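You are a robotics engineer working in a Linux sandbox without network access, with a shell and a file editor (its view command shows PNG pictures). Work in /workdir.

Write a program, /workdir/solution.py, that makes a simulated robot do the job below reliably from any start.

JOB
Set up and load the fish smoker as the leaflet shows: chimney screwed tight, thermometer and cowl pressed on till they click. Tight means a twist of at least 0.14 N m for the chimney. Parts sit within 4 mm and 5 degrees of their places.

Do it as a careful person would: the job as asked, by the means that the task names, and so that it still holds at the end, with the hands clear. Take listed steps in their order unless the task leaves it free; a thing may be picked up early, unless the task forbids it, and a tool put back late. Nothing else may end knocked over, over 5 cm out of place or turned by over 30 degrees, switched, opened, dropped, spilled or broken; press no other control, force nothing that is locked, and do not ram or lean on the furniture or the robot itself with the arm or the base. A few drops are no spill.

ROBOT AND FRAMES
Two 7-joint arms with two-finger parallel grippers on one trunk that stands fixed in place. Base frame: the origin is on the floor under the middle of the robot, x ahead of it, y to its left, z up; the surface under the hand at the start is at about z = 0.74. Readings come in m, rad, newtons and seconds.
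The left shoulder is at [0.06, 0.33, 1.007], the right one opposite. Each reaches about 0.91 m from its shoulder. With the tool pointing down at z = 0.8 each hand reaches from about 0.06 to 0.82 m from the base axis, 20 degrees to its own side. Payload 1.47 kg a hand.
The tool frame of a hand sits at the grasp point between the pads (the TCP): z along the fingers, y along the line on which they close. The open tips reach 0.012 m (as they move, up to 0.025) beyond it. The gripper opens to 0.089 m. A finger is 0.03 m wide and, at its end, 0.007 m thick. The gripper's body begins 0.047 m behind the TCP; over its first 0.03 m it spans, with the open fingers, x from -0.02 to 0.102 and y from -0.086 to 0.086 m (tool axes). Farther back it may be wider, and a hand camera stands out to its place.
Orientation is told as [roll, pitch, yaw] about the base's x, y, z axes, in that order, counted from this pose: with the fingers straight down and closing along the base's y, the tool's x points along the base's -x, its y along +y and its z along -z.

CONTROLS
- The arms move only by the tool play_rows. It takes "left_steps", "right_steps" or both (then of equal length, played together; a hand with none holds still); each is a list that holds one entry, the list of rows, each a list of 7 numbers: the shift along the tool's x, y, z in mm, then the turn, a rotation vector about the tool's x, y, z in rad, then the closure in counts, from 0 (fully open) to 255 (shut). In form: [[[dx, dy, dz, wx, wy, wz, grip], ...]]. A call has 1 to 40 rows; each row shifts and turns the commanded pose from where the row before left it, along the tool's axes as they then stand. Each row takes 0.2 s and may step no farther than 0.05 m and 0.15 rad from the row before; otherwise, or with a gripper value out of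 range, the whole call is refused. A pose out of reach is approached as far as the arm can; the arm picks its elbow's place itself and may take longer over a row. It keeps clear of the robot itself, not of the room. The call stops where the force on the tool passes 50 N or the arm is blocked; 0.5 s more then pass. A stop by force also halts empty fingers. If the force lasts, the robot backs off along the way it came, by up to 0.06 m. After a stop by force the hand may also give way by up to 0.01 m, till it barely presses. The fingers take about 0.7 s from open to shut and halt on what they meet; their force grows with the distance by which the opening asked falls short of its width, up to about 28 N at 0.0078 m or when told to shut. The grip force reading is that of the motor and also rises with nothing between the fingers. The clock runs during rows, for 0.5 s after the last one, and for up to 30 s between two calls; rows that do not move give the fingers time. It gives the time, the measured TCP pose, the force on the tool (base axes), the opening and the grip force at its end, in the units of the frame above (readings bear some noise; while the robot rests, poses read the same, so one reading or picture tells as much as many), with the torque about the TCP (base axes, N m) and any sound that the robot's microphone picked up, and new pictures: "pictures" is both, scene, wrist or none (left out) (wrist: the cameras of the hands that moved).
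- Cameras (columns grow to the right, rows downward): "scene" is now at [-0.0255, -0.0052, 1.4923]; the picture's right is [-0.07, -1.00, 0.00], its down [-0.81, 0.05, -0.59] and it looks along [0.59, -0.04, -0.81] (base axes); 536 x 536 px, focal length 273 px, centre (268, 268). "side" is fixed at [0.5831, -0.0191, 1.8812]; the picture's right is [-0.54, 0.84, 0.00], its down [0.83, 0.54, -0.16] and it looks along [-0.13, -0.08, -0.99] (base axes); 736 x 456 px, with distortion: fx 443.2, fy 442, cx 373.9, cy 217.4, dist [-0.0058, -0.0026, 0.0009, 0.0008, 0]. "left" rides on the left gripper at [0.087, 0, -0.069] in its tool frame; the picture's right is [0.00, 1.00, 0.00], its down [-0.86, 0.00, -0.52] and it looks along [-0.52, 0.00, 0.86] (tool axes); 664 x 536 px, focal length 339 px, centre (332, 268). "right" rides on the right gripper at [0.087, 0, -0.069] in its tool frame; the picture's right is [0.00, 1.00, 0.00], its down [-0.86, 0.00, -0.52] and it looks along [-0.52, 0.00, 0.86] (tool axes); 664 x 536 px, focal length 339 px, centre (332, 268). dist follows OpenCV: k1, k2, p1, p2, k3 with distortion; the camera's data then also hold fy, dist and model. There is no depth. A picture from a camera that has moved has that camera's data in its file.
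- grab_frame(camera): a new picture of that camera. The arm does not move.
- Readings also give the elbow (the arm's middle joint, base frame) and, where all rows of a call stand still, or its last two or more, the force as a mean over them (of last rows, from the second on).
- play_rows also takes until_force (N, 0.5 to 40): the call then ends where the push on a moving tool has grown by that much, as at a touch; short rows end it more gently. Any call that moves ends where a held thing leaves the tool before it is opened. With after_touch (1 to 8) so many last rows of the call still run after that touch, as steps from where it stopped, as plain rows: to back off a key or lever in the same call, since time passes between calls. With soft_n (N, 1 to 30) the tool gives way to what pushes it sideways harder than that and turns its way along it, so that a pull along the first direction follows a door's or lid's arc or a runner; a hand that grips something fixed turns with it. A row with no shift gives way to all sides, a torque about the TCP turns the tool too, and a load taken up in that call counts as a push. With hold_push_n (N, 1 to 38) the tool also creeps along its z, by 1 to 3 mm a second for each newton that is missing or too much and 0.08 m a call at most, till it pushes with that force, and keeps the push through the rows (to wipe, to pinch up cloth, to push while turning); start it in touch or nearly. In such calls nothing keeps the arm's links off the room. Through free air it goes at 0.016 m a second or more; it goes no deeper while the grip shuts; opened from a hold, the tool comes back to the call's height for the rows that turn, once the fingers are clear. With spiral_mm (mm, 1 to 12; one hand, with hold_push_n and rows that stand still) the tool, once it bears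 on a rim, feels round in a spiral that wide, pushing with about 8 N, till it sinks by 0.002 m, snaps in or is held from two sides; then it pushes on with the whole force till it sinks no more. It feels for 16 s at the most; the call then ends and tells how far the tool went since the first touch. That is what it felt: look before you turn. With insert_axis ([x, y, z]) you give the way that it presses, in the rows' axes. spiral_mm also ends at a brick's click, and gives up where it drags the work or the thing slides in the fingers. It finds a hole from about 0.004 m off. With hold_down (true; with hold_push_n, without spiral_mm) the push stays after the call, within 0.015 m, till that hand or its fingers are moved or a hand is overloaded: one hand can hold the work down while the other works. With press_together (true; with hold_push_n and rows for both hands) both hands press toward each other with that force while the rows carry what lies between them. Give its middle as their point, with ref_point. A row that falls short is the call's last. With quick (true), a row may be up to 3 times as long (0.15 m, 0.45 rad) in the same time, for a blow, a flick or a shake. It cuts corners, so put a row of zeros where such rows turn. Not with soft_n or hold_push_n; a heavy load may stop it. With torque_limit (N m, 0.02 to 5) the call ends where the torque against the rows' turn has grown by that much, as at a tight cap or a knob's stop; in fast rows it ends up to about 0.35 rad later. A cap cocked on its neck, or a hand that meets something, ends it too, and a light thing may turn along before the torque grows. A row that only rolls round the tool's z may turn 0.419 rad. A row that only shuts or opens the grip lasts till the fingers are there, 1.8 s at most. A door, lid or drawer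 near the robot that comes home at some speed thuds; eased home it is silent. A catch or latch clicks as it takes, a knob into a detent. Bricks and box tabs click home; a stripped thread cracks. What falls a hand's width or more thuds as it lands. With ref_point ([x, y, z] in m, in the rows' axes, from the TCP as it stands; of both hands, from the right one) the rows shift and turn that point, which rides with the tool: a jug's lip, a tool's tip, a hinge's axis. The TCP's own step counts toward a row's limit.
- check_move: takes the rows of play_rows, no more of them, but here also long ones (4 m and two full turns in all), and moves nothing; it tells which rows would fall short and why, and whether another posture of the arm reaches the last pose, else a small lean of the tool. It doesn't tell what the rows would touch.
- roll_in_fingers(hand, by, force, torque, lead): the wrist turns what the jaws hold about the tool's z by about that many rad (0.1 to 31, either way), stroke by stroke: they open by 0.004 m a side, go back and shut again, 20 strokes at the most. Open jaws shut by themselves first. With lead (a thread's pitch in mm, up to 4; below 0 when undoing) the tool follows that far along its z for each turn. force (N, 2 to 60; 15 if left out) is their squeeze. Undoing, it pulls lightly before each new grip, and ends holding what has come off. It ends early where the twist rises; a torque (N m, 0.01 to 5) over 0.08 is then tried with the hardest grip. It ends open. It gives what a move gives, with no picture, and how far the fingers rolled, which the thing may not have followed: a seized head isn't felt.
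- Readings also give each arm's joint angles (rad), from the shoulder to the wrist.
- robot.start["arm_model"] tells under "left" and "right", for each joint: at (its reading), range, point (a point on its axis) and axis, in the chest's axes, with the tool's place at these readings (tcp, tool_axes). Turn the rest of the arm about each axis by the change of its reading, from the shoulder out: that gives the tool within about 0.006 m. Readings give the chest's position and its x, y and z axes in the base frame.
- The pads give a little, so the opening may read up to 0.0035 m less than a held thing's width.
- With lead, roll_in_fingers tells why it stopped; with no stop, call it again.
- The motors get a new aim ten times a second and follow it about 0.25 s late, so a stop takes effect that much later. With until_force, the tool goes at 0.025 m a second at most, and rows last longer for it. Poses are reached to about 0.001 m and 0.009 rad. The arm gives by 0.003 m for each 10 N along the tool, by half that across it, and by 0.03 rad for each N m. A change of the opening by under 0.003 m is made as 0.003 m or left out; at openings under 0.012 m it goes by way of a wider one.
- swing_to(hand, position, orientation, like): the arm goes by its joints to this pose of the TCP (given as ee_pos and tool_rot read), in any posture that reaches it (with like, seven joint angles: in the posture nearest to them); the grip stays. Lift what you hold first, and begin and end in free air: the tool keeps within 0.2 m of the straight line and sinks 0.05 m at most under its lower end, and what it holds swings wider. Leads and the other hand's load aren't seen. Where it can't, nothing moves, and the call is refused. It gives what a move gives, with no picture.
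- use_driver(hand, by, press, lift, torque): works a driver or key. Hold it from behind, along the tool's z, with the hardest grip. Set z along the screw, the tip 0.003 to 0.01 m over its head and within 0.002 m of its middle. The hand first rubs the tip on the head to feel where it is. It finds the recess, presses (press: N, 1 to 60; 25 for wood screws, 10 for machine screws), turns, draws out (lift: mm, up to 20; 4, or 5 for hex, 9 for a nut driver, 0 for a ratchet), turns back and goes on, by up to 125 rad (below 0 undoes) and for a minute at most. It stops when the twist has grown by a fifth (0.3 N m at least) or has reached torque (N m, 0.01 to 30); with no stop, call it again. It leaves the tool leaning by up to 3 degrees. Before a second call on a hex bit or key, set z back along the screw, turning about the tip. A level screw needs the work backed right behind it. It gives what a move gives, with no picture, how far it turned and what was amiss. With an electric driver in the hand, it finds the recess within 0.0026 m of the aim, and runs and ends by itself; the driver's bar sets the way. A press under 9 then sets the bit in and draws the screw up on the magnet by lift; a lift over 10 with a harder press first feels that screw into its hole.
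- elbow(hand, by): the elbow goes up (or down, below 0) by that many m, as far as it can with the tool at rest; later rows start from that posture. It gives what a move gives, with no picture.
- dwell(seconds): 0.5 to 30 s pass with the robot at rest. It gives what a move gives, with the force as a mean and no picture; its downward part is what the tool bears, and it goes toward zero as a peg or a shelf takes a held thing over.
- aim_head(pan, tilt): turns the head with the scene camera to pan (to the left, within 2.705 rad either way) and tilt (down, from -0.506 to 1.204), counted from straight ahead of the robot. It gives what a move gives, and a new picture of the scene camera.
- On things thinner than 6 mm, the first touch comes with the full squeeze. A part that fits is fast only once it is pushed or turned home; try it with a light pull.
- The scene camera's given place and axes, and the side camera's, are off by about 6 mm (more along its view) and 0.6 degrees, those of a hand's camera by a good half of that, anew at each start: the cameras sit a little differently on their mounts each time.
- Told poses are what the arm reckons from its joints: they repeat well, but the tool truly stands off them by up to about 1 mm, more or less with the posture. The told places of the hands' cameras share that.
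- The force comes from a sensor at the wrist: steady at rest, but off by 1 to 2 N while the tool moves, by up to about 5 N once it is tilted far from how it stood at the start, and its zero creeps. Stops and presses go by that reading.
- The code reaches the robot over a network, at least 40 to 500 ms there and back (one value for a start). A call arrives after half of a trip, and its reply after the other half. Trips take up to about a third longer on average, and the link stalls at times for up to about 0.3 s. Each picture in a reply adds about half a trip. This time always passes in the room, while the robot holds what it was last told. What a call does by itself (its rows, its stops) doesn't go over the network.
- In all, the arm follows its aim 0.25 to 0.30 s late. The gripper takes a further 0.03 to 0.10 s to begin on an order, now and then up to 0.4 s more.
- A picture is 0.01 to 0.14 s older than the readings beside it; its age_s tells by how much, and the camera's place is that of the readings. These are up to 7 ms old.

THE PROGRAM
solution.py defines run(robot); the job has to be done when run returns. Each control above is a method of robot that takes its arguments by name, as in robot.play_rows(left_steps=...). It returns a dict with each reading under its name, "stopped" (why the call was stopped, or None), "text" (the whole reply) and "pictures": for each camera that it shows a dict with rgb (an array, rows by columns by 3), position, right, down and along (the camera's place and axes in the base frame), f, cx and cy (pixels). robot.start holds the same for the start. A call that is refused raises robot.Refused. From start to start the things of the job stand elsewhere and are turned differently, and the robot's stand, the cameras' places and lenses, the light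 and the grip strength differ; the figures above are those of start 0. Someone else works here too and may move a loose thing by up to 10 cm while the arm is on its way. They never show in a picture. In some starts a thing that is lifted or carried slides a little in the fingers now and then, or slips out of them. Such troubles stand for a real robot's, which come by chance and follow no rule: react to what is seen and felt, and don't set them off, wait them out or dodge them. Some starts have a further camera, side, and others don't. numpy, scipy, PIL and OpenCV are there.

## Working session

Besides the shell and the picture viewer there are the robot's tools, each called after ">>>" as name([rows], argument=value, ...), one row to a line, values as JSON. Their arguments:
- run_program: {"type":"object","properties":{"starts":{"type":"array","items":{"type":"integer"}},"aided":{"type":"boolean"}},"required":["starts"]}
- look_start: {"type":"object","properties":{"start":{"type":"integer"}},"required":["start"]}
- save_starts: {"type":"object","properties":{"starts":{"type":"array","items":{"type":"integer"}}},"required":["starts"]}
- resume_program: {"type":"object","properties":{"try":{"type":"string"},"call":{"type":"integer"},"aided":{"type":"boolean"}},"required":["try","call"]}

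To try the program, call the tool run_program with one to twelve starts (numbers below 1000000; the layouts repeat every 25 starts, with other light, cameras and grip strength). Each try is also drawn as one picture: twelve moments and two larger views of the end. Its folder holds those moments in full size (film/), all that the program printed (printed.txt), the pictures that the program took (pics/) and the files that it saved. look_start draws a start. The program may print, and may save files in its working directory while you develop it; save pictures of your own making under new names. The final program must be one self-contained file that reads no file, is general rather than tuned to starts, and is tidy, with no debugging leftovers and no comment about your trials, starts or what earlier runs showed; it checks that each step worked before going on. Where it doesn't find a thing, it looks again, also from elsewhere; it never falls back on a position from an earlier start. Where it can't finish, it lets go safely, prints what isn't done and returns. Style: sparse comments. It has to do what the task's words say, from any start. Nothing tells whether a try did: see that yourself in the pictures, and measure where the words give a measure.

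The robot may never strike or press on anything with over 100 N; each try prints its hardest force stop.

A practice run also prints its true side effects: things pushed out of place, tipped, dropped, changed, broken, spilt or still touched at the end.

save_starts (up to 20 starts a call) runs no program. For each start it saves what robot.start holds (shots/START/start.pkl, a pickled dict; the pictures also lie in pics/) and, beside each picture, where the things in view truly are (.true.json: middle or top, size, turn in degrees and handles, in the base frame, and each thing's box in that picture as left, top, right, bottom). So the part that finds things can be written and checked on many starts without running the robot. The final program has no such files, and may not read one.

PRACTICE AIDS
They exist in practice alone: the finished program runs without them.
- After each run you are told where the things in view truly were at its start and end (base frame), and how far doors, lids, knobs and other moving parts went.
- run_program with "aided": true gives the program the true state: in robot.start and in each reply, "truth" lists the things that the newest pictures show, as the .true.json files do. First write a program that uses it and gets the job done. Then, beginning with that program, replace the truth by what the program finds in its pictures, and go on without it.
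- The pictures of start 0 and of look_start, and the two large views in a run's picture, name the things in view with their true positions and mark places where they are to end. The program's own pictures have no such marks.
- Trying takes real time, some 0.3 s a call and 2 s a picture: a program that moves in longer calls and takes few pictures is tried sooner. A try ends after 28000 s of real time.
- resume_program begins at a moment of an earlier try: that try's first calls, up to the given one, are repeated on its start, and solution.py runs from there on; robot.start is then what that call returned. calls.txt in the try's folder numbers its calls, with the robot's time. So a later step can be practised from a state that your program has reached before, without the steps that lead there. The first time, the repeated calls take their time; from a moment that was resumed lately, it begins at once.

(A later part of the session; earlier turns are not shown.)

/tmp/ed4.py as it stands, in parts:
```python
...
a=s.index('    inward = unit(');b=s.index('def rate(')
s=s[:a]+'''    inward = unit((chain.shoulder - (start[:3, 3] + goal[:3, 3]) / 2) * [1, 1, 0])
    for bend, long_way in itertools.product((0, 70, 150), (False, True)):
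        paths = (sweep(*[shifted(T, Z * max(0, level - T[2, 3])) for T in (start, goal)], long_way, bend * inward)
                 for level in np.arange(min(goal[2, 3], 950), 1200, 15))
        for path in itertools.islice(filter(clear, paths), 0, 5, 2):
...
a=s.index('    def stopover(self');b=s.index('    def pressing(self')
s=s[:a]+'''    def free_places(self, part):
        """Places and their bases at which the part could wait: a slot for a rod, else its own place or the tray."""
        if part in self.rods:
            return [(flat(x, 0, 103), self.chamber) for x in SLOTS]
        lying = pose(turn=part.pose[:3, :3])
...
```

View /workdir/start0/pics/000_scene.png

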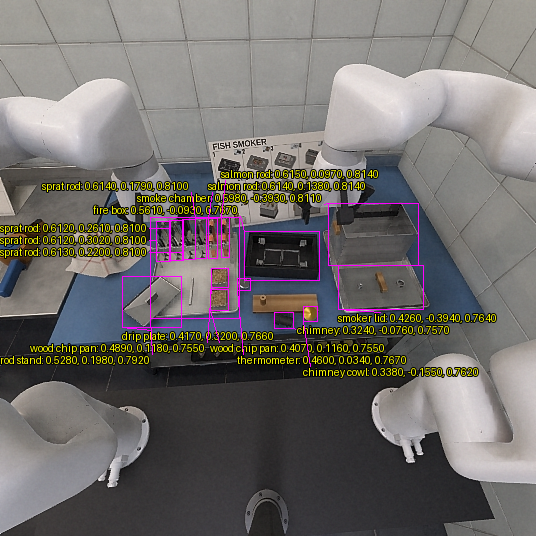

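```bash
cd /workdir; cat dev/dbg.py; cat mk.sh; ls runs | tail -20
```

```text
# ---------------------------------------------------------------- dev
import pickle,time,base64,traceback
np.set_printoptions(precision=1,suppress=True,linewidth=200)
def _delta(A,B):
    D=inv(A)@B;return np.r_[D[:3,3],np.degrees(rotvec(D))]
_N=[0]
_print=print
def print(*a,show=True,**k):
    _print(*a,file=open('log.txt','a'))
    if a and str(a[0]).startswith(('Trying','Giving','Not done','The smoker')): _print(*a)
def _draw(tag,views,items):
    ims=[]
    for v in views:
        im=v.rgb.copy()
        for k,p in enumerate(items(v)):
            for q in p: cv2.circle(im,tuple(np.round(q*8).astype(int)),6,[(255,0,0),(0,255,0)][k%2],-1,cv2.LINE_AA,3)
        ims.append(im)
    cv2.imwrite(f'f{_N[0]:03d}_{tag}.jpg',np.hstack(ims)[:,:,::-1],[1,88])
def _log(self,kind,part,*a):
    n=part.name.split()[-1] if 'rod' not in part.name else part.name.split()[0];t=f"{self.state['time']:.0f}/{self.hands[0].robot.n}"
    if kind in('fit','held','study','glance'):
        views,T,score=a;_N[0]+=1
        print(t,_N[0],kind,n,_delta(part.pose,T) if kind!='study' else (T[:3,3],T[:3,2].round(2).tolist()),round(score,2),flush=True)
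        _draw(kind+'_'+n,views if kind=='study' else views[-1:],lambda v:[v.trace(part.shape,T,self.things(part))[1]])
        with open('fits.pkl','ab') as f: pickle.dump((_N[0],kind,part.name,T if kind=='study' else part.pose,T,score,[(cv2.imencode('.png',v.rgb)[1],v.T,v.f,v.centre,np.packbits(v.free),[([p.name for p in self.parts if p.shape is a][0],b) for a,b in v.loads]) for v in views],[(p.name,p.pose) for p in self.parts if p.local is not None and p is not part]),f)
    elif kind=='locate':
        T=a[1];print(t,'locate',n,None if T is None else (T[:3,3],round(np.degrees(yaw_of(T)))),round(a[2],2))
    elif kind=='grip':
        h=a[0];print(t,'grip',n,h.name,round(h.opening,1),h.read('grasp_force'),'short',round(a[1],1),'lean',round(np.degrees(angle(h.pose[:3,2],-Z))),h.read('force'),h.read('joint angles'))
    elif kind=='down':
        h,g=a;print(t,'down',n,h.pose[:3,3]-g[:3,3],np.degrees(rotvec(h.pose@inv(g))).round(2).tolist(),h.read('force'),(self.state['stopped'] or '')[:40])
    else: print(t,kind,n,*[np.array(x) if isinstance(x,tuple) else x for x in a])
Scene.log=_log
class Counted:
    def __init__(s,r,n=0): s.r,s.n,s.start,s.Refused=r,n,r.start,r.Refused
    def __getattr__(s,k):
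        def f(**a):
            s.n+=1;out=getattr(s.r,k)(**a)
            if k!='grab_frame': open('texts.txt','a').write(f"--- {s.n} {k} { {x:y for x,y in a.items() if 'steps' not in x} }\n{out['text']}\n")
            return out
        return f
def _ckpt(J,tag):
    ix=lambda o:None if o is None else (J.parts+J.hands).index(o)
    d=dict(n=J.hands[0].robot.n,state={k:v for k,v in J.state.items() if k not in('pictures','truth')},hands=[(h.mount,h.grip,ix(h.load),h.origin and (h.origin[0],ix(h.origin[1])),h.width) for h in J.hands],
      parts=[(ix(p.on),p.local,ix(p.base),p.place,p.done) for p in J.parts])
    pickle.dump(d,open(f"ck_{d['n']:03d}_{tag}.pkl",'wb'))
def _restore(cls,robot,blob):
    d=pickle.loads(base64.b64decode(blob));R=Counted(robot,d['n']);R.start={**d['state'],**robot.start};J=cls(R);A=J.parts+J.hands;ob=lambda i:None if i is None else A[i]
    for h,(m,g,l,o,*w) in zip(J.hands,d['hands']): h.mount,h.grip,h.load,h.origin,h.width=m,g,ob(l),o and (o[0],ob(o[1])),(w or [27.6])[0]
    for p,(o,l,b,pl,dn) in zip(J.parts,d['parts']): p.on,p.local,p.base,p.place,p.done=ob(o),l,ob(b),pl,dn
    return J
_seat,_survey,_share,_pick=Job.seat,Job.survey,Job.share,Job.pick
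_SKIP=[False]
def _d(J,p):
    if p.done: return
    _SKIP[0]=False;_seat(J,p);_ckpt(J,p.name.replace(' ','_'))
def _s(J,*a):
    if _SKIP[0] and not (len(a)==3 and not J.chimney.done and 'lid' in CKNAME): return
    _survey(J,*a);_ckpt(J,'survey')
def _p(J,p):
    for h in J.hands:
        if h.load is p: return h
    return _pick(J,p)
Job.seat,Job.survey,Job.pick=_d,_s,_p
Job.share=lambda J,P: list(P) if _SKIP[0] and any(p.done for p in P) else _share(J,P)
_room=Job.make_room
Job.make_room=lambda J: J.chamber.done or _room(J)
_giveup=Job.assemble
def _a(J):
    try: _giveup(J)
    except Trouble: raise
    except Exception: print(traceback.format_exc());_print(traceback.format_exc());raise
Job.assemble=_a
def _job(robot):
    _SKIP[0]=bool(CK)
    return _restore(Job,robot,CK) if CK else Job(Counted(robot))
def run(robot): _job(robot).run()
CK=None;CKNAME=''
#!/bin/bash
# mk.sh [extra dev files] ; CK=path embeds a checkpoint ; without extras the log calls are stripped
if [ $# -eq 0 ]; then cat /workdir/src/*.py | grep -v '^ *self\.log(' > /workdir/solution.py
else cat /workdir/src/*.py "$@" > /workdir/solution.py; fi
if [ -n "$CK" ]; then echo "CKNAME='$CK';CK='$(base64 -w0 $CK)'" >> /workdir/solution.py; fi
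python -c "import ast;ast.parse(open('/workdir/solution.py').read())"
024_start59
024_start63
024_start66
024_start68
024_start74
025_start74
026_start0
026_start14
026_start3
026_start9
027_start52
027_start63
027_start68
028_start76
028_start82
028_start83
028_start84
028_start87
028_start88
028_start99
```

```bash
cd /workdir && ls runs/007_start10/pics | head -50; ls dev; ls pics | head -30; ls runs/028_start76 | head -20
```

```text
000_left.json
000_left.png
000_right.json
000_right.png
000_scene.json
000_scene.png
000_side.json
000_side.png
003_right.json
003_right.png
004_right.json
004_right.png
006_right.json
006_right.png
007_right.json
007_right.png
008_right.json
008_right.png
010_right.json
010_right.png
011_right.json
011_right.png
014_right.json
014_right.png
015_right.json
015_right.png
016_right.json
016_right.png
018_right.json
018_right.png
019_right.json
019_right.png
020_right.json
020_right.png
022_right.json
022_right.png
024_right.json
024_right.png
026_right.json
026_right.png
027_right.json
027_right.png
028_right.json
028_right.png
031_right.json
031_right.png
032_right.json
032_right.png
034_right.json
034_right.png
C10r.npy
C23l.npy
C23r.npy
a1.py
a2.py
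a3.py
a4.py
a5.py
a6.py
ba.py
base.py
c1.py
c2.py
c3.py
cal10r.pkl
d.py
dbg.py
e1.py
e2.py
e3.py
fingerP.pkl
h1.py
m1.py
m_box.py
m_fin.py
mont.py
mount23.pkl
r1.py
s23.py
sub.py
survey.py
t1.py
t2.py
t3.py
t4.py
t5.py
t6.py
t7.py
t8.py
tx.py
vis.py
world.py
x1.py
x2.py
x3.py
x4.py
a.png
b.png
c.png
d.png
fin_left.png
fin_right.png
m0.png
m1.png
s23
calls.txt
ck_063_survey.pkl
ck_089_wood_chip_pan.pkl
ck_117_wood_chip_pan.pkl
ck_143_drip_plate.pkl
ck_169_smoke_chamber.pkl
ck_195_sprat_rod.pkl
ck_225_sprat_rod.pkl
ck_258_sprat_rod.pkl
ck_284_sprat_rod.pkl
ck_310_salmon_rod.pkl
ck_336_salmon_rod.pkl
ck_366_smoker_lid.pkl
ck_434_survey.pkl
ck_487_chimney.pkl
ck_515_thermometer.pkl
ck_550_chimney_cowl.pkl
f001_study_chimney.jpg
f002_fit_board.jpg
f003_study_thermometer.jpg
```

```bash
cd /workdir && python - <<'E'
import cv2,glob,numpy as np
fs=sorted(glob.glob('runs/007_start10/pics/0[0-3]*_right.png'))[1:13]
ims=[cv2.resize(cv2.imread(f),None,fx=.5,fy=.5) for f in fs]
for im,f in zip(ims,fs): cv2.putText(im,f[-13:-4],(5,20),0,.6,(0,0,255),2)
cv2.imwrite('pics/a.png',np.vstack([np.hstack(ims[i:i+4]) for i in (0,4,8)]))
E
```

```text
(no output)
```

View /workdir/pics/a.png

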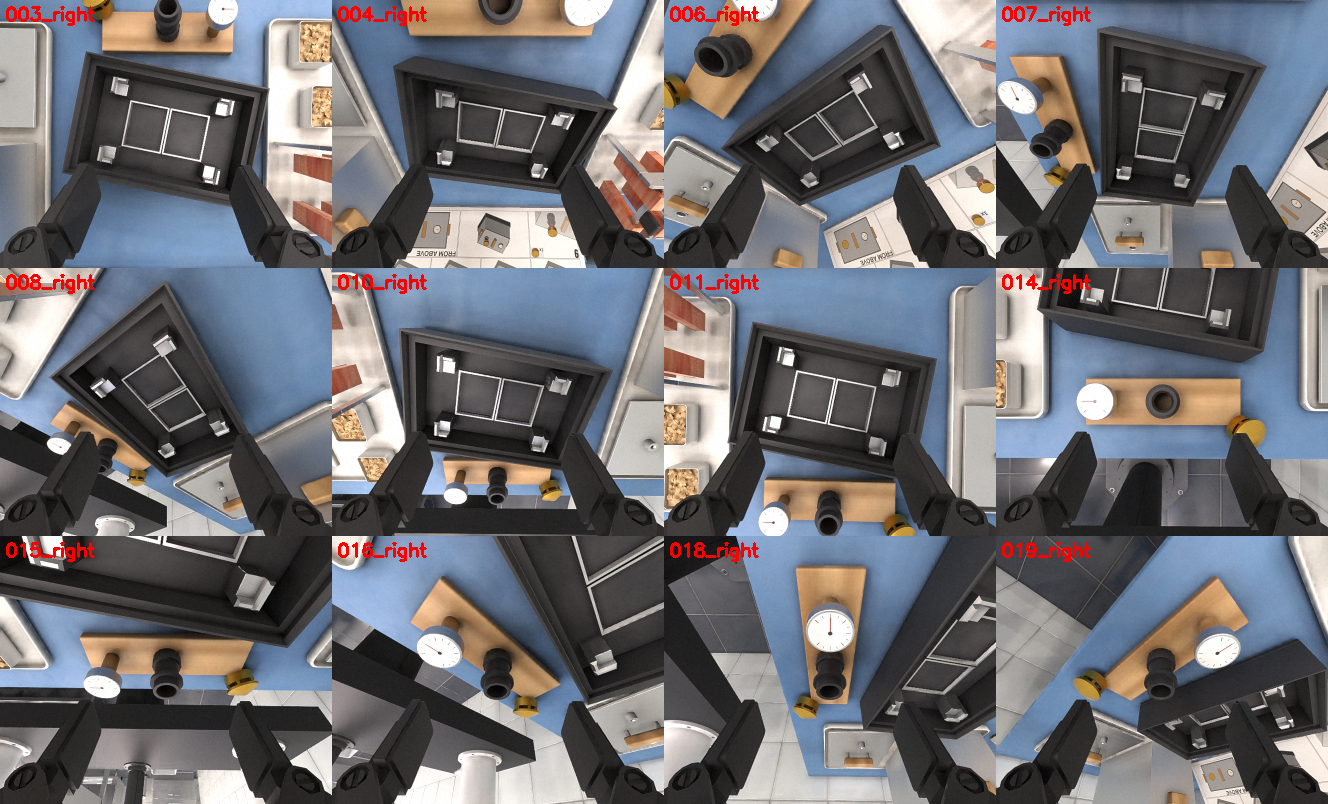

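>>> run_program(starts=[113,124,107,105,121,102,104])

```text
start 113: the program ran to its end; ended at 2498 s after 1311 calls; force stops 0; side effects: none; picture: runs/029_start113/film.png
truly, at the start (base frame, m): fire box middle [0.623, -0.04, 0.767], turned -90.0 degrees; drip plate middle [0.466, 0.329, 0.766], turned 86.0 degrees; smoke chamber middle [0.7, -0.349, 0.811], turned -81.0 degrees; wood chip pan middle [0.483, 0.165, 0.755], turned -89.0 degrees; wood chip pan middle [0.565, 0.167, 0.755], turned -89.0 degrees; sprat rod middle [0.686, 0.352, 0.81], turned -89.0 degrees; salmon rod middle [0.69, 0.188, 0.814], turned -89.0 degrees; sprat rod middle [0.687, 0.311, 0.81], turned -89.0 degrees; sprat rod middle [0.688, 0.27, 0.81], turned -89.0 degrees; salmon rod middle [0.691, 0.147, 0.814], turned -89.0 degrees; sprat rod middle [0.689, 0.229, 0.81], turned -89.0 degrees; smoker lid middle [0.53, -0.377, 0.764], turned -81.0 degrees; thermometer middle [0.476, 0.087, 0.759], turned -94.0 degrees; chimney middle [0.482, -0.048, 0.769], turned 6.0 degrees; chimney cowl middle [0.471, -0.124, 0.766], turned 7.0 degrees; fittings holder middle [0.462, -0.053, 0.763], turned -93.0 degrees
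truly, at the end (base frame, m): fire box middle [0.623, -0.04, 0.767], turned -90.0 degrees; drip plate middle [0.624, -0.041, 0.791], turned 90.0 degrees; smoke chamber middle [0.623, -0.04, 0.852], turned -90.0 degrees; wood chip pan middle [0.624, -0.071, 0.76], turned -90.0 degrees; wood chip pan middle [0.623, -0.009, 0.76], turned -90.0 degrees; sprat rod middle [0.654, 0.223, 0.804], turned -98.0 degrees; salmon rod middle [0.69, 0.189, 0.814], turned -89.0 degrees; sprat rod middle [0.623, -0.024, 0.86], turned -90.0 degrees; sprat rod middle [0.624, -0.056, 0.86], turned -90.0 degrees; salmon rod middle [0.691, 0.148, 0.814], turned -89.0 degrees; sprat rod middle [0.623, -0.119, 0.86], turned -90.0 degrees; smoker lid middle [0.53, -0.377, 0.764], turned -81.0 degrees; thermometer middle [0.476, 0.087, 0.759], turned -94.0 degrees; chimney middle [0.482, -0.048, 0.769], turned 6.0 degrees; chimney cowl middle [0.471, -0.124, 0.766], turned 7.0 degrees
Trying again: the left hand was held up: stopped in row 11 (left hand): the held thing left the tool; the commanded pose is now the measured one.
Trying again: the sprat rod is nowhere to be seen.
Trying again: the sprat rod is nowhere to be seen.
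Trying again: the sprat rod is nowhere to be seen.
Trying again: the sprat rod is nowhere to be seen.
Giving up: the sprat rod is nowhere to be seen.
Not done: smoker lid, sprat rod, salmon rod, salmon rod, chimney, thermometer, chimney cowl

start 124: the program ran to its end; ended at 1579 s after 637 calls; force stops 0; side effects: none; picture: runs/029_start124/film.png
truly, at the start (base frame, m): fire box middle [0.585, -0.027, 0.767], turned -91.0 degrees; drip plate middle [0.469, 0.349, 0.766], turned -146.0 degrees; smoke chamber middle [0.641, -0.338, 0.811], turned -89.0 degrees; wood chip pan middle [0.449, 0.152, 0.755], turned 7.0 degrees; wood chip pan middle [0.523, 0.177, 0.755], turned -90.0 degrees; sprat rod middle [0.647, 0.36, 0.81], turned -90.0 degrees; salmon rod middle [0.648, 0.196, 0.814], turned -90.0 degrees; sprat rod middle [0.647, 0.319, 0.81], turned -90.0 degrees; sprat rod middle [0.647, 0.278, 0.81], turned -90.0 degrees; salmon rod middle [0.648, 0.155, 0.814], turned -90.0 degrees; sprat rod middle [0.648, 0.237, 0.81], turned -90.0 degrees; smoker lid middle [0.469, -0.342, 0.764], turned -89.0 degrees; thermometer middle [0.472, 0.104, 0.752], turned 129.0 degrees; chimney middle [0.418, -0.046, 0.778], turned -99.0 degrees; chimney cowl middle [0.432, -0.115, 0.766], turned -81.0 degrees; fittings holder middle [0.418, -0.046, 0.763], turned -99.0 degrees
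truly, at the end (base frame, m): fire box middle [0.585, -0.027, 0.767], turned -91.0 degrees; drip plate middle [0.586, -0.028, 0.791], turned -91.0 degrees; smoke chamber middle [0.586, -0.027, 0.852], turned -91.0 degrees; wood chip pan middle [0.587, 0.004, 0.76], turned 89.0 degrees; wood chip pan middle [0.585, -0.058, 0.76], turned 88.0 degrees; sprat rod middle [0.586, -0.044, 0.86], turned -92.0 degrees; salmon rod middle [0.585, -0.076, 0.864], turned -92.0 degrees; sprat rod middle [0.587, 0.052, 0.86], turned -91.0 degrees; sprat rod middle [0.587, -0.011, 0.86], turned -91.0 degrees; salmon rod middle [0.588, 0.021, 0.864], turned -91.0 degrees; sprat rod middle [0.584, -0.108, 0.86], turned -92.0 degrees; smoker lid middle [0.585, -0.028, 0.938], turned -92.0 degrees; thermometer middle [0.587, 0.035, 0.929], turned -44.0 degrees; chimney middle [0.583, -0.096, 0.954], turned 52.0 degrees; chimney cowl middle [0.583, -0.095, 0.985], turned 97.0 degrees; smoker tray middle [0.554, -0.34, 0.746], turned -89.0 degrees
The smoker is set up and loaded.

start 107: the program ran to its end; ended at 1121 s after 527 calls; force stops 0; side effects: none; picture: runs/029_start107/film.png
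truly, at the start (base frame, m): fire box middle [0.681, -0.132, 0.767], turned -88.0 degrees; drip plate middle [0.508, 0.263, 0.766], turned 4.0 degrees; smoke chamber middle [0.757, -0.469, 0.811], turned -97.0 degrees; wood chip pan middle [0.515, 0.076, 0.755], turned -88.0 degrees; wood chip pan middle [0.607, 0.068, 0.755], turned 104.0 degrees; sprat rod middle [0.717, 0.264, 0.81], turned -88.0 degrees; salmon rod middle [0.721, 0.1, 0.814], turned -88.0 degrees; sprat rod middle [0.718, 0.223, 0.81], turned -88.0 degrees; sprat rod middle [0.719, 0.182, 0.81], turned -88.0 degrees; salmon rod middle [0.722, 0.059, 0.814], turned -88.0 degrees; sprat rod middle [0.72, 0.141, 0.81], turned -88.0 degrees; smoker lid middle [0.586, -0.448, 0.764], turned -97.0 degrees; thermometer middle [0.52, -0.081, 0.778], turned -149.0 degrees; chimney middle [0.539, -0.142, 0.778], turned -82.0 degrees; chimney cowl middle [0.523, -0.206, 0.766], turned 94.0 degrees; fittings holder middle [0.539, -0.142, 0.763], turned -82.0 degrees
truly, at the end (base frame, m): fire box middle [0.681, -0.132, 0.767], turned -88.0 degrees; drip plate middle [0.683, -0.132, 0.791], turned 92.0 degrees; smoke chamber middle [0.681, -0.131, 0.852], turned -87.0 degrees; wood chip pan middle [0.683, -0.163, 0.76], turned -88.0 degrees; wood chip pan middle [0.68, -0.1, 0.76], turned 93.0 degrees; sprat rod middle [0.678, -0.052, 0.86], turned -87.0 degrees; salmon rod middle [0.679, -0.083, 0.864], turned -87.0 degrees; sprat rod middle [0.681, -0.115, 0.86], turned -87.0 degrees; sprat rod middle [0.682, -0.147, 0.86], turned -87.0 degrees; salmon rod middle [0.683, -0.179, 0.864], turned -87.0 degrees; sprat rod middle [0.684, -0.211, 0.86], turned -87.0 degrees; smoker lid middle [0.681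, -0.131, 0.935], turned -88.0 degrees; thermometer middle [0.678, -0.067, 0.928], turned 92.0 degrees; chimney middle [0.683, -0.199, 0.95], turned 133.0 degrees; chimney cowl middle [0.683, -0.199, 0.981], turned 67.0 degrees
The smoker is set up and loaded.

start 105: the program ran to its end; ended at 1557 s after 624 calls; force stops 0; side effects: none; picture: runs/029_start105/film.png
truly, at the start (base frame, m): fire box middle [0.623, -0.04, 0.767], turned -90.0 degrees; drip plate middle [0.546, 0.342, 0.765], turned 54.0 degrees; smoke chamber middle [0.714, -0.37, 0.811], turned -91.0 degrees; wood chip pan middle [0.503, 0.193, 0.755], turned -91.0 degrees; wood chip pan middle [0.585, 0.191, 0.755], turned -91.0 degrees; sprat rod middle [0.714, 0.371, 0.81], turned -91.0 degrees; salmon rod middle [0.71, 0.207, 0.814], turned -91.0 degrees; sprat rod middle [0.713, 0.33, 0.81], turned -91.0 degrees; sprat rod middle [0.712, 0.289, 0.81], turned -91.0 degrees; salmon rod middle [0.709, 0.166, 0.814], turned -91.0 degrees; sprat rod middle [0.711, 0.248, 0.81], turned -91.0 degrees; smoker lid middle [0.542, -0.366, 0.764], turned -91.0 degrees; thermometer middle [0.496, 0.076, 0.757], turned 175.0 degrees; chimney middle [0.416, -0.01, 0.757], turned -14.0 degrees; chimney cowl middle [0.497, -0.108, 0.766], turned -32.0 degrees; rod stand middle [0.627, 0.27, 0.792], turned -91.0 degrees
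truly, at the end (base frame, m): fire box middle [0.623, -0.04, 0.767], turned -90.0 degrees; drip plate middle [0.624, -0.041, 0.791], turned -90.0 degrees; smoke chamber middle [0.622, -0.041, 0.852], turned -90.0 degrees; wood chip pan middle [0.624, -0.01, 0.76], turned -90.0 degrees; wood chip pan middle [0.623, -0.072, 0.76], turned -90.0 degrees; sprat rod middle [0.624, -0.025, 0.86], turned -90.0 degrees; salmon rod middle [0.623, 0.007, 0.864], turned -90.0 degrees; sprat rod middle [0.623, -0.057, 0.86], turned -90.0 degrees; sprat rod middle [0.624, 0.039, 0.86], turned -90.0 degrees; salmon rod middle [0.623, -0.089, 0.864], turned -90.0 degrees; sprat rod middle [0.623, -0.121, 0.86], turned -90.0 degrees; smoker lid middle [0.623, -0.041, 0.935], turned -91.0 degrees; thermometer middle [0.623, 0.023, 0.928], turned 9.0 degrees; chimney middle [0.622, -0.109, 0.95], turned -172.0 degrees; chimney cowl middle [0.622, -0.109, 0.981], turned -122.0 degrees
The smoker is set up and loaded.

start 121: the program ran to its end; ended at 1313 s after 613 calls; force stops 0; side effects: none; picture: runs/029_start121/film.png
truly, at the start (base frame, m): fire box middle [0.564, -0.157, 0.767], turned 179.0 degrees; drip plate middle [0.43, 0.28, 0.766], turned 37.0 degrees; smoke chamber middle [0.604, -0.435, 0.811], turned -90.0 degrees; wood chip pan middle [0.395, 0.068, 0.755], turned -93.0 degrees; wood chip pan middle [0.47, 0.058, 0.755], turned -172.0 degrees; sprat rod middle [0.611, 0.241, 0.81], turned -93.0 degrees; salmon rod middle [0.603, 0.077, 0.814], turned -93.0 degrees; sprat rod middle [0.609, 0.2, 0.81], turned -93.0 degrees; sprat rod middle [0.607, 0.159, 0.81], turned -93.0 degrees; salmon rod middle [0.601, 0.036, 0.814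], turned -93.0 degrees; sprat rod middle [0.605, 0.118, 0.81], turned -93.0 degrees; smoker lid middle [0.432, -0.435, 0.764], turned -90.0 degrees; thermometer middle [0.44, -0.014, 0.752], turned -47.0 degrees; chimney middle [0.379, -0.123, 0.769], turned 86.0 degrees; chimney cowl middle [0.356, -0.19, 0.766], turned -95.0 degrees; fittings holder middle [0.362, -0.123, 0.763], turned -95.0 degrees
truly, at the end (base frame, m): fire box middle [0.564, -0.157, 0.767], turned 179.0 degrees; drip plate middle [0.565, -0.158, 0.791], turned 179.0 degrees; smoke chamber middle [0.565, -0.157, 0.852], turned 0.0 degrees; wood chip pan middle [0.534, -0.156, 0.76], turned 180.0 degrees; wood chip pan middle [0.596, -0.157, 0.76], turned 0.0 degrees; sprat rod middle [0.484, -0.157, 0.86], turned 179.0 degrees; salmon rod middle [0.613, -0.158, 0.864], turned 180.0 degrees; sprat rod middle [0.549, -0.157, 0.86], turned 180.0 degrees; sprat rod middle [0.581, -0.157, 0.86], turned 180.0 degrees; salmon rod middle [0.517, -0.157, 0.864], turned 179.0 degrees; sprat rod middle [0.645, -0.158, 0.86], turned -1.0 degrees; smoker lid middle [0.565, -0.157, 0.935], turned 179.0 degrees; thermometer middle [0.629, -0.158, 0.928], turned 88.0 degrees; chimney middle [0.497, -0.156, 0.95], turned 150.0 degrees; chimney cowl middle [0.497, -0.156, 0.981], turned 145.0 degrees; smoker tray middle [0.517, -0.435, 0.746], turned -90.0 degrees
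Trying again: the wood chip pan has moved.
The smoker is set up and loaded.

start 102: the program ran to its end; ended at 1336 s after 579 calls; force stops 0; side effects: none; picture: runs/029_start102/film.png
truly, at the start (base frame, m): fire box middle [0.605, -0.196, 0.767], turned -96.0 degrees; drip plate middle [0.471, 0.18, 0.765], turned -105.0 degrees; smoke chamber middle [0.65, -0.477, 0.811], turned -89.0 degrees; wood chip pan middle [0.446, 0.018, 0.755], turned -87.0 degrees; wood chip pan middle [0.531, 0.039, 0.755], turned 97.0 degrees; sprat rod middle [0.642, 0.212, 0.81], turned -87.0 degrees; salmon rod middle [0.651, 0.049, 0.814], turned -87.0 degrees; sprat rod middle [0.644, 0.171, 0.81], turned -87.0 degrees; sprat rod middle [0.647, 0.131, 0.81], turned -87.0 degrees; salmon rod middle [0.654, 0.008, 0.814], turned -87.0 degrees; sprat rod middle [0.649, 0.09, 0.81], turned -87.0 degrees; smoker lid middle [0.478, -0.48, 0.764], turned -89.0 degrees; thermometer middle [0.517, -0.075, 0.762], turned -173.0 degrees; chimney middle [0.472, -0.18, 0.763], turned 112.0 degrees; chimney cowl middle [0.41, -0.285, 0.761], turned -20.0 degrees; fittings holder middle [0.435, -0.178, 0.763], turned -87.0 degrees
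truly, at the end (base frame, m): fire box middle [0.605, -0.196, 0.767], turned -96.0 degrees; drip plate middle [0.606, -0.197, 0.791], turned 84.0 degrees; smoke chamber middle [0.605, -0.195, 0.852], turned 84.0 degrees; wood chip pan middle [0.602, -0.228, 0.76], turned -97.0 degrees; wood chip pan middle [0.609, -0.165, 0.76], turned 84.0 degrees; sprat rod middle [0.614, -0.116, 0.86], turned -96.0 degrees; salmon rod middle [0.612, -0.147, 0.864], turned -96.0 degrees; sprat rod middle [0.608, -0.179, 0.86], turned -96.0 degrees; sprat rod middle [0.604, -0.211, 0.86], turned -97.0 degrees; salmon rod middle [0.601, -0.243, 0.864], turned -96.0 degrees; sprat rod middle [0.597, -0.274, 0.86], turned -96.0 degrees; smoker lid middle [0.605, -0.195, 0.935], turned -97.0 degrees; thermometer middle [0.613, -0.131, 0.928], turned -105.0 degrees; chimney middle [0.597, -0.262, 0.95], turned 113.0 degrees; chimney cowl middle [0.597, -0.262, 0.981], turned -174.0 degrees; smoker tray middle [0.563, -0.478, 0.746], turned -89.0 degrees
The smoker is set up and loaded.

start 104: the program ran to its end; ended at 1360 s after 628 calls; force stops 0; side effects: none; picture: runs/029_start104/film.png
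truly, at the start (base frame, m): fire box middle [0.61, -0.04, 0.767], turned 81.0 degrees; drip plate middle [0.491, 0.364, 0.766], turned 167.0 degrees; smoke chamber middle [0.646, -0.356, 0.811], turned -93.0 degrees; wood chip pan middle [0.456, 0.17, 0.755], turned -88.0 degrees; wood chip pan middle [0.542, 0.192, 0.755], turned 52.0 degrees; sprat rod middle [0.656, 0.36, 0.81], turned -88.0 degrees; salmon rod middle [0.662, 0.196, 0.814], turned -88.0 degrees; sprat rod middle [0.658, 0.319, 0.81], turned -88.0 degrees; sprat rod middle [0.659, 0.278, 0.81], turned -88.0 degrees; salmon rod middle [0.663, 0.155, 0.814], turned -88.0 degrees; sprat rod middle [0.66, 0.237, 0.81], turned -88.0 degrees; smoker lid middle [0.474, -0.347, 0.764], turned -93.0 degrees; thermometer middle [0.393, 0.039, 0.762], turned 93.0 degrees; chimney middle [0.397, -0.053, 0.763], turned -37.0 degrees; chimney cowl middle [0.467, -0.158, 0.761], turned -132.0 degrees; fittings holder middle [0.436, -0.05, 0.763], turned -85.0 degrees
truly, at the end (base frame, m): fire box middle [0.61, -0.04, 0.767], turned 81.0 degrees; drip plate middle [0.61, -0.04, 0.791], turned -99.0 degrees; smoke chamber middle [0.61, -0.041, 0.852], turned -99.0 degrees; wood chip pan middle [0.615, -0.01, 0.76], turned -99.0 degrees; wood chip pan middle [0.605, -0.071, 0.76], turned 82.0 degrees; sprat rod middle [0.6, -0.119, 0.86], turned -98.0 degrees; salmon rod middle [0.604, -0.088, 0.864], turned -98.0 degrees; sprat rod middle [0.609, -0.057, 0.86], turned -99.0 degrees; sprat rod middle [0.623, 0.038, 0.86], turned -99.0 degrees; salmon rod middle [0.618, 0.006, 0.864], turned -99.0 degrees; sprat rod middle [0.613, -0.024, 0.86], turned -99.0 degrees; smoker lid middle [0.611, -0.04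, 0.935], turned -99.0 degrees; thermometer middle [0.621, 0.023, 0.928], turned 54.0 degrees; chimney middle [0.601, -0.107, 0.95], turned 135.0 degrees; chimney cowl middle [0.601, -0.107, 0.981], turned 172.0 degrees; smoker tray middle [0.559, -0.352, 0.746], turned -93.0 degrees
Trying again: the right hand was held up: stopped in row 5 (right hand): the held thing left the tool; the commanded pose is now the measured one.
The smoker is set up and loaded.
```

```bash
cd /workdir && python dev/tx.py 029 | grep -v "can: row 1$" | cut -c1-220 | head -60; grep -n "lid" runs/029_start124/log.txt | tail -30
```

```text
start104 543 stopped in row 5 (right hand): the held thing left the tool; the commanded pose is now the measured one
start113 297 heard: thud
start113 297 stopped in row 11 (left hand): the held thing left the tool; the commanded pose is now the measured one
8:54/28 locate lid (array([ 470.7, -342.3,  742.6]), -89) 0.62
128:844/386 88 fit lid [ 0.2 -1.7 -0.1  0.3 -0.1  0.1] 0.63
129:850/390 89 glance lid [-0.4 -0.5  0.3  0.1  0.1  0. ] 0.66
130:858/393 grip lid right 17.9 28.0 short 0.2 lean 1 [ 0.4  1.2 -0.3] [-0.4  0.1  0.4  2.5 -0.1  0.5  0. ]
131:863/396 90 held lid [ 0.3  0.3  0.4 -0.4  0.1 -0.3] 0.6
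132:868/399 91 held lid [ 0.  -0.1 -0.1 -0.1  0.   0. ] 0.57
133:874/401 down lid [-0.   0.4  0.1] [0.09, -0.01, 0.05] [ 0.3  0.8 -2.9] stopped in row 15 (right hand): the forc
134:881/406 92 fit lid [-0.1 -0.7 -1.2  0.3  0.1  0.2] 0.59
135:881/406 misfit lid [ 1.  -0.6  0.4]
136:929/432 locate lid (array([586.3, -27.5, 914.9]), -91) 0.53
146:1136/494 99 fit lid [ 0.2 -0.  -2.  -0.  -0.3 -0. ] 0.6
148:1140/497 101 fit lid [ 0.1 -0.  -2.   0.  -0.3  0.1] 0.59
151:1148/501 103 fit lid [ 2.9 -0.4  1.7 -0.2 -1.   0.3] 0.48
160:1367/561 locate lid (array([586.6, -29.3, 917.2]), -91) 0.47
168:1470/593 110 fit lid [-0.9  3.4  1.1  0.7 -0.3  1. ] 0.47
170:1474/596 112 fit lid [ 0.4 -2.6  2.6  0.1 -0.9 -1.8] 0.48
```

View /workdir/runs/029_start113/film.png

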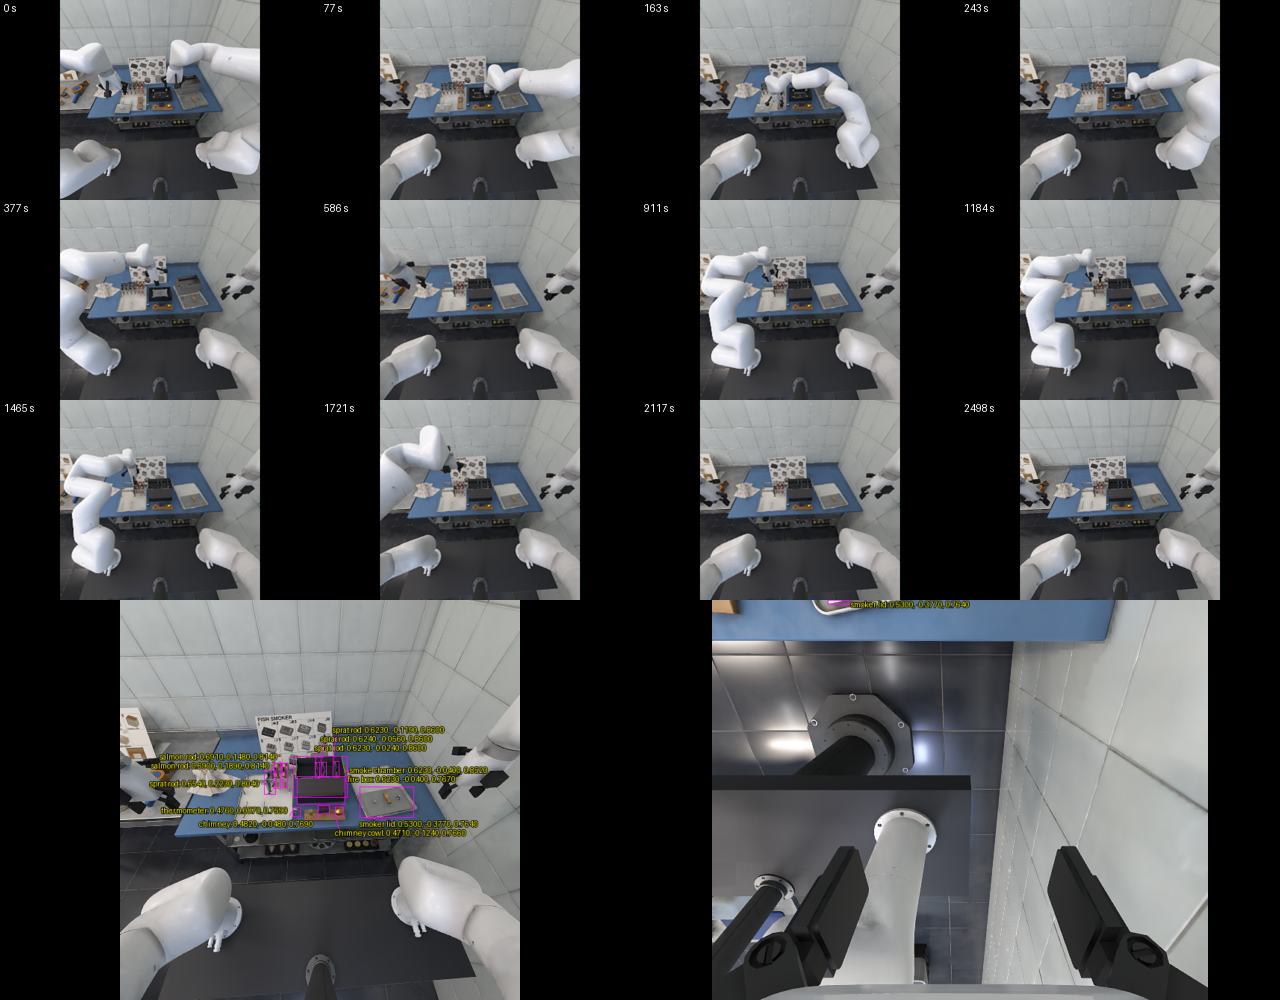

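```bash
cd /workdir && sed -n '/grip sprat/,$p' runs/029_start113/log.txt | tail -62 | cut -c1-200; python dev/tx.py 029 113 293 300 | cut -c1-300
```

```text
828/432 68 study sprat (array([696.6, 232.2, 832.7]), [0.1, 0.01, 1.0]) 0.2
903/472 69 study sprat (array([680.1, 193.2, 841.7]), [-0.08, 0.01, 1.0]) 0.25
927/484 70 study sprat (array([699.4, 225.7, 852.1]), [0.04, -0.03, 1.0]) 0.19
951/497 71 study sprat (array([684. , 380.5, 851. ]), [-0.05, -0.1, 0.99]) 0.14
Trying again: the sprat rod is nowhere to be seen.
989/524 locate chamber (array([624.6, -38.5, 781.7]), -90) 0.42
989/524 locate rod (array([690.9, 253.3, 736.5]), -89) 0.46
989/524 locate board (array([464.3, -52.4, 732.9]), -93) 0.57
989/524 locate lid (array([ 532.4, -378.9,  742.5]), -80) 0.59
1037/539 72 study sprat (array([690. , 184.6, 839. ]), [-0.03, -0.0, 1.0]) 0.33
1069/555 73 study sprat (array([623.3, -81.8, 890. ]), [-0.05, 0.15, 0.99]) 0.17
1091/567 74 study sprat (array([ 623.9, -113.8,  884.4]), [-0.04, 0.03, 1.0]) 0.35
1165/608 75 study sprat (array([689.8, 187.3, 841.8]), [-0.08, -0.06, 0.99]) 0.36
1189/620 76 study sprat (array([687.9, 194.4, 840.7]), [-0.03, -0.09, 1.0]) 0.27
1208/631 77 study sprat (array([709.5, 155.2, 834.5]), [-0.04, -0.11, 0.99]) 0.21
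1277/670 78 study sprat (array([693.7, 142.4, 838.8]), [-0.03, 0.22, 0.98]) 0.25
1298/681 79 study sprat (array([612.9,  68.8, 889.5]), [-0.01, -0.07, 1.0]) 0.13
1321/693 80 study sprat (array([691. , 382.2, 847.6]), [0.08, -0.06, 1.0]) 0.14
Trying again: the sprat rod is nowhere to be seen.
1359/720 locate chamber (array([624.3, -39. , 782.2]), -90) 0.46
1359/720 locate rod (array([689.5, 253.2, 738.7]), -89) 0.52
1359/720 locate board (array([462.8, -52.4, 733.8]), -92) 0.62
1359/720 locate lid (array([ 532.1, -378.7,  742.7]), -80) 0.62
1401/734 81 study sprat (array([699.3, 223.9, 849.1]), [0.06, 0.01, 1.0]) 0.22
1433/750 82 study sprat (array([ 618.7, -150.5,  898.8]), [0.04, 0.03, 1.0]) 0.24
1464/765 83 study sprat (array([689.8, 195.4, 838.4]), [-0.06, -0.15, 0.99]) 0.25
1539/807 84 study sprat (array([690.4, 188.4, 838.7]), [-0.07, 0.06, 1.0]) 0.38
1554/816 85 study sprat (array([689.8, 146. , 843. ]), [0.07, -0.02, 1.0]) 0.32
1586/832 86 study sprat (array([613.2, -51.9, 884.7]), [-0.03, 0.04, 1.0]) 0.29
1660/872 87 study sprat (array([619.9,  73. , 899.2]), [0.08, 0.02, 1.0]) 0.22
1683/884 88 study sprat (array([688.9, 187.6, 840.8]), [0.07, -0.05, 1.0]) 0.37
1706/896 89 study sprat (array([695.1, 381.2, 849. ]), [0.03, -0.08, 1.0]) 0.15
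Trying again: the sprat rod is nowhere to be seen.
1745/923 locate chamber (array([623.4, -38.5, 781.8]), -89) 0.43
1745/923 locate rod (array([689.1, 253.4, 739.6]), -89) 0.45
1745/923 locate board (array([464.1, -52.3, 733.2]), -93) 0.58
1745/923 locate lid (array([ 532.5, -379.1,  742.3]), -81) 0.6
1790/938 90 study sprat (array([686.9, 194.2, 836.5]), [0.06, -0.01, 1.0]) 0.26
1821/954 91 study sprat (array([615.5, -72.2, 892. ]), [-0.1, 0.25, 0.96]) 0.21
1850/968 92 study sprat (array([684.4, 370.6, 847.5]), [-0.1, -0.06, 0.99]) 0.14
1924/1010 93 study sprat (array([689.8, 193.3, 837.6]), [-0.06, 0.01, 1.0]) 0.33
1947/1022 94 study sprat (array([698.4, 220.4, 841.5]), [-0.03, 0.01, 1.0]) 0.17
1979/1038 95 study sprat (array([ 618.2, -153.1,  894.3]), [0.05, 0.02, 1.0]) 0.22
2049/1076 96 study sprat (array([695.2, 382.7, 841.1]), [0.07, -0.05, 1.0]) 0.16
2079/1092 97 study sprat (array([ 627.7, -113.3,  896.9]), [-0.02, 0.02, 1.0]) 0.26
2111/1107 98 study sprat (array([610.1,  71.3, 894.6]), [-0.08, 0.07, 0.99]) 0.2
Trying again: the sprat rod is nowhere to be seen.
2148/1133 locate chamber (array([624.4, -38.3, 782. ]), -90) 0.45
2148/1133 locate rod (array([689.6, 253.3, 739. ]), -89) 0.48
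2148/1133 locate board (array([463. , -52.1, 733.6]), -93) 0.63
2148/1133 locate lid (array([ 532.1, -378.7,  742.7]), -80) 0.61
2188/1147 99 study sprat (array([691.3, 145. , 839.3]), [-0.04, 0.07, 1.0]) 0.34
2219/1164 100 study sprat (array([ 624. , -113.3,  876.2]), [-0.02, -0.02, 1.0]) 0.24
2249/1178 101 study sprat (array([687.3, 226.4, 846.6]), [0.01, 0.1, 0.99]) 0.21
2318/1218 102 study sprat (array([691.2, 146.5, 840.5]), [-0.1, 0.04, 0.99]) 0.29
2339/1229 103 study sprat (array([701.9, 157.1, 831.9]), [0.08, -0.06, 1.0]) 0.2
2370/1245 104 study sprat (array([ 617.8, -150.9,  896. ]), [-0.02, -0.0, 1.0]) 0.17
2441/1282 105 study sprat (array([691.6, 381.8, 842.8]), [0.06, -0.08, 0.99]) 0.15
2466/1295 106 study sprat (array([699.4, 228.4, 850.6]), [0.07, -0.16, 0.98]) 0.19
2491/1308 107 study sprat (array([689.3, 193. , 841. ]), [-0.05, 0.01, 1.0]) 0.32
Giving up: the sprat rod is nowhere to be seen.
Not done: smoker lid, sprat rod, salmon rod, salmon rod, chimney, thermometer, chimney cowl
294 play_ l [0.6717,0.3523,0.9052] [-0.012,0.269,-3.117] [0.3,0.6,-0.2] 0.0168 
295 play_ l [0.6808,0.3532,0.8712] [-0.007,0.267,-3.122] [0.3,0.7,-0.2] 0.0168 
296 play_ l [0.6808,0.3529,0.8712] [-0.007,0.267,-3.121] [0.2,-0.2,0.2] 0.006 
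297 play_ l [0.6489,0.1968,1.0287] [-0.009,0.267,-3.131] [0.4,0.6,-0.1] 0.0  heard: thud stopped in row 11 (left hand): the held thing left the tool; the commanded pose is now the
299 play_ l [0.6489,0.197,1.0286] [-0.007,0.267,-3.131] [0.6,0.7,0.1] 0.014 
300 play_ l [0.6375,0.1967,1.0692] [-0.007,0.267,-3.131] [0.6,0.8,-0.2] 0.014 
```

```bash
cd /workdir && sed -n '125,185p' runs/029_start124/log.txt | cut -c1-220
```

```text
819/373 86 fit salmon [-0.4 -0.3 -0.5  0.3 -0.2 -0.3] 0.65
819/373 misfit salmon [ 0.6 -0.1  0.4]
836/381 87 fit chamber [-1.1  1.6 -1.1  0.4  0.1 -0.1] 0.59
844/386 88 fit lid [ 0.2 -1.7 -0.1  0.3 -0.1  0.1] 0.63
850/390 89 glance lid [-0.4 -0.5  0.3  0.1  0.1  0. ] 0.66
858/393 grip lid right 17.9 28.0 short 0.2 lean 1 [ 0.4  1.2 -0.3] [-0.4  0.1  0.4  2.5 -0.1  0.5  0. ]
863/396 90 held lid [ 0.3  0.3  0.4 -0.4  0.1 -0.3] 0.6
868/399 91 held lid [ 0.  -0.1 -0.1 -0.1  0.   0. ] 0.57
874/401 down lid [-0.   0.4  0.1] [0.09, -0.01, 0.05] [ 0.3  0.8 -2.9] stopped in row 15 (right hand): the forc
881/406 92 fit lid [-0.1 -0.7 -1.2  0.3  0.1  0.2] 0.59
881/406 misfit lid [ 1.  -0.6  0.4]
929/432 locate lid (array([586.3, -27.5, 914.9]), -91) 0.53
929/432 locate rod (array([650.1, 258.9, 739.5]), -90) 0.41
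929/432 locate board (array([418.6, -45.6, 735.9]), -99) 0.62
977/445 93 study chimney (array([418.2, -46.4, 776.4]), [-0.01, 0.0, 1.0]) 0.61
1043/461 94 study thermometer (array([471. , 103.6, 748.5]), [-0.75, -0.48, 0.46]) 0.63
1094/476 95 study cowl (array([ 432.6, -115.7,  764.1]), [0.01, 0.01, 1.0]) 0.78
1107/481 96 fit chimney [ 0.  -0.1 -0.5  0.7  0.2  0. ] 0.46
1116/486 97 glance chimney [-0.1  0.   0.4  0.1  0.1  0. ] 0.44
1124/489 grip chimney right 26.8 27.6 short -0.2 lean 0 [-0.7  0.7  2.5] [ 0.4  0.2  0.2  2.3 -0.1  0.7 -1.4]
1136/494 98 held chimney [-0.1  0.3 -1.   0.4  0.3 -0. ] 0.42
1136/494 99 fit lid [ 0.2 -0.  -2.  -0.  -0.3 -0. ] 0.6
1140/497 100 held chimney [ 1.4 -0.5  2.1 -0.7  0.4 -0. ] 0.42
1140/497 101 fit lid [ 0.1 -0.  -2.   0.  -0.3  0.1] 0.59
1147/499 down chimney [-0.2 -0.6  8.2] [-0.0, 0.03, -0.14] [-1.1  0.5  0.1] stopped in row 16 (right hand): the forc
1148/501 102 held chimney [ 0.1  0.1 -1.6 -0.  -3.3  0.2] 0.44
1148/501 103 fit lid [ 2.9 -0.4  1.7 -0.2 -1.   0.3] 0.48
1154/503 down chimney [-0.1 -0.3  6.2] [0.18, -0.07, -0.16] [-0.4  1.   0.4] stopped in row 15 (right hand): the forc
1216/504 roll chimney 16.406 [584.4 -97.4 997.3] 
1241/505 roll chimney 18.692 [584.7 -97.  996.9] the twist at the wrist rose to the torque asked for
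1244/507 twist chimney 0.17
1246/508 twist chimney 0.25
1279/519 104 fit thermometer [4.6 0.1 1.4 0.1 0.6 0. ] 0.7
1286/523 105 glance thermometer [ 0.  -0.1  0.7 -0.6 -0.4 -0. ] 0.59
1293/526 grip thermometer left 37.6 27.8 short -0.2 lean 22 [-0.9 -1.   0.2] [ 0.4  0.4  0.3  2.1 -0.7  0.9 -1.6]
1367/561 locate lid (array([586.6, -29.3, 917.2]), -91) 0.47
1367/561 locate rod (array([649.6, 259.6, 739.5]), -90) 0.41
1367/561 locate board (array([418.8, -45.2, 735.2]), -99) 0.7
1429/575 106 study thermometer (array([462.8, 167.9, 756.6]), [0.17, 0.87, 0.47]) 0.72
1450/583 107 fit thermometer [-0.1  0.6 -0.6  0.5  0.2  0. ] 0.61
1456/587 108 glance thermometer [-0.   0.5 -0.4  0.3 -0.1 -0. ] 0.57
1463/590 grip thermometer left 38.0 27.7 short 0.4 lean 32 [-1.  -1.1 -0.5] [ 0.2  0.3 -0.   2.3  0.8  0.8 -2.2]
1470/593 109 held thermometer [-0.3  1.7 -0.2  1.  -0.6  1.3] 0.68
1470/593 110 fit lid [-0.9  3.4  1.1  0.7 -0.3  1. ] 0.47
1474/596 111 held thermometer [-0.  -0.1  0.  -0.1  0.1 -0.2] 0.61
1474/596 112 fit lid [ 0.4 -2.6  2.6  0.1 -0.9 -1.8] 0.48
1483/598 down thermometer [-0.6  0.1 11.3] [-0.23, 0.14, -0.16] [ 0.3 -1.   1. ] stopped in row 28 (left hand): the force
1499/603 down thermometer [ 1.6 -0.8  2.2] [0.29, 1.1, -0.04] [-2.5 -1.1  2. ] stopped in row 35 (left hand): the force
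1521/613 113 fit cowl [ 0.3 -0.4 -0.8 -0.3 -0.8 -0. ] 0.55
1528/617 114 glance cowl [-0.3  0.3  1.2  0.7  0.5  0. ] 0.58
1534/620 grip cowl right 41.6 27.6 short 0.0 lean 1 [-0.9  0.8 -0.3] [ 0.3  0.2  0.2  2.4 -0.1  0.6 -1.7]
1545/624 115 held cowl [ 0.8  0.6  1.6  0.2 -1.7  0. ] 0.61
1545/624 116 fit chimney [-1.6 -1.3  1.   0.6 -0.2 -0. ] 0.47
1549/627 117 held cowl [ 0.   0.1  0.1 -0.  -0.1  0.1] 0.63
1549/627 118 fit chimney [ 0.1  0.2  1.5  0.6 -0.4 -0. ] 0.45
1556/629 down cowl [0.4 0.  2.6] [-0.03, -0.04, -0.16] [-1.1  0.8  0.5] stopped in row 19 (right hand): the forc
1572/634 down cowl [1.4 0.5 4.3] [-0.57, 0.16, 0.1] [-2.6  0.7  1.2] stopped in row 34 (right hand): the forc
The smoker is set up and loaded.
```

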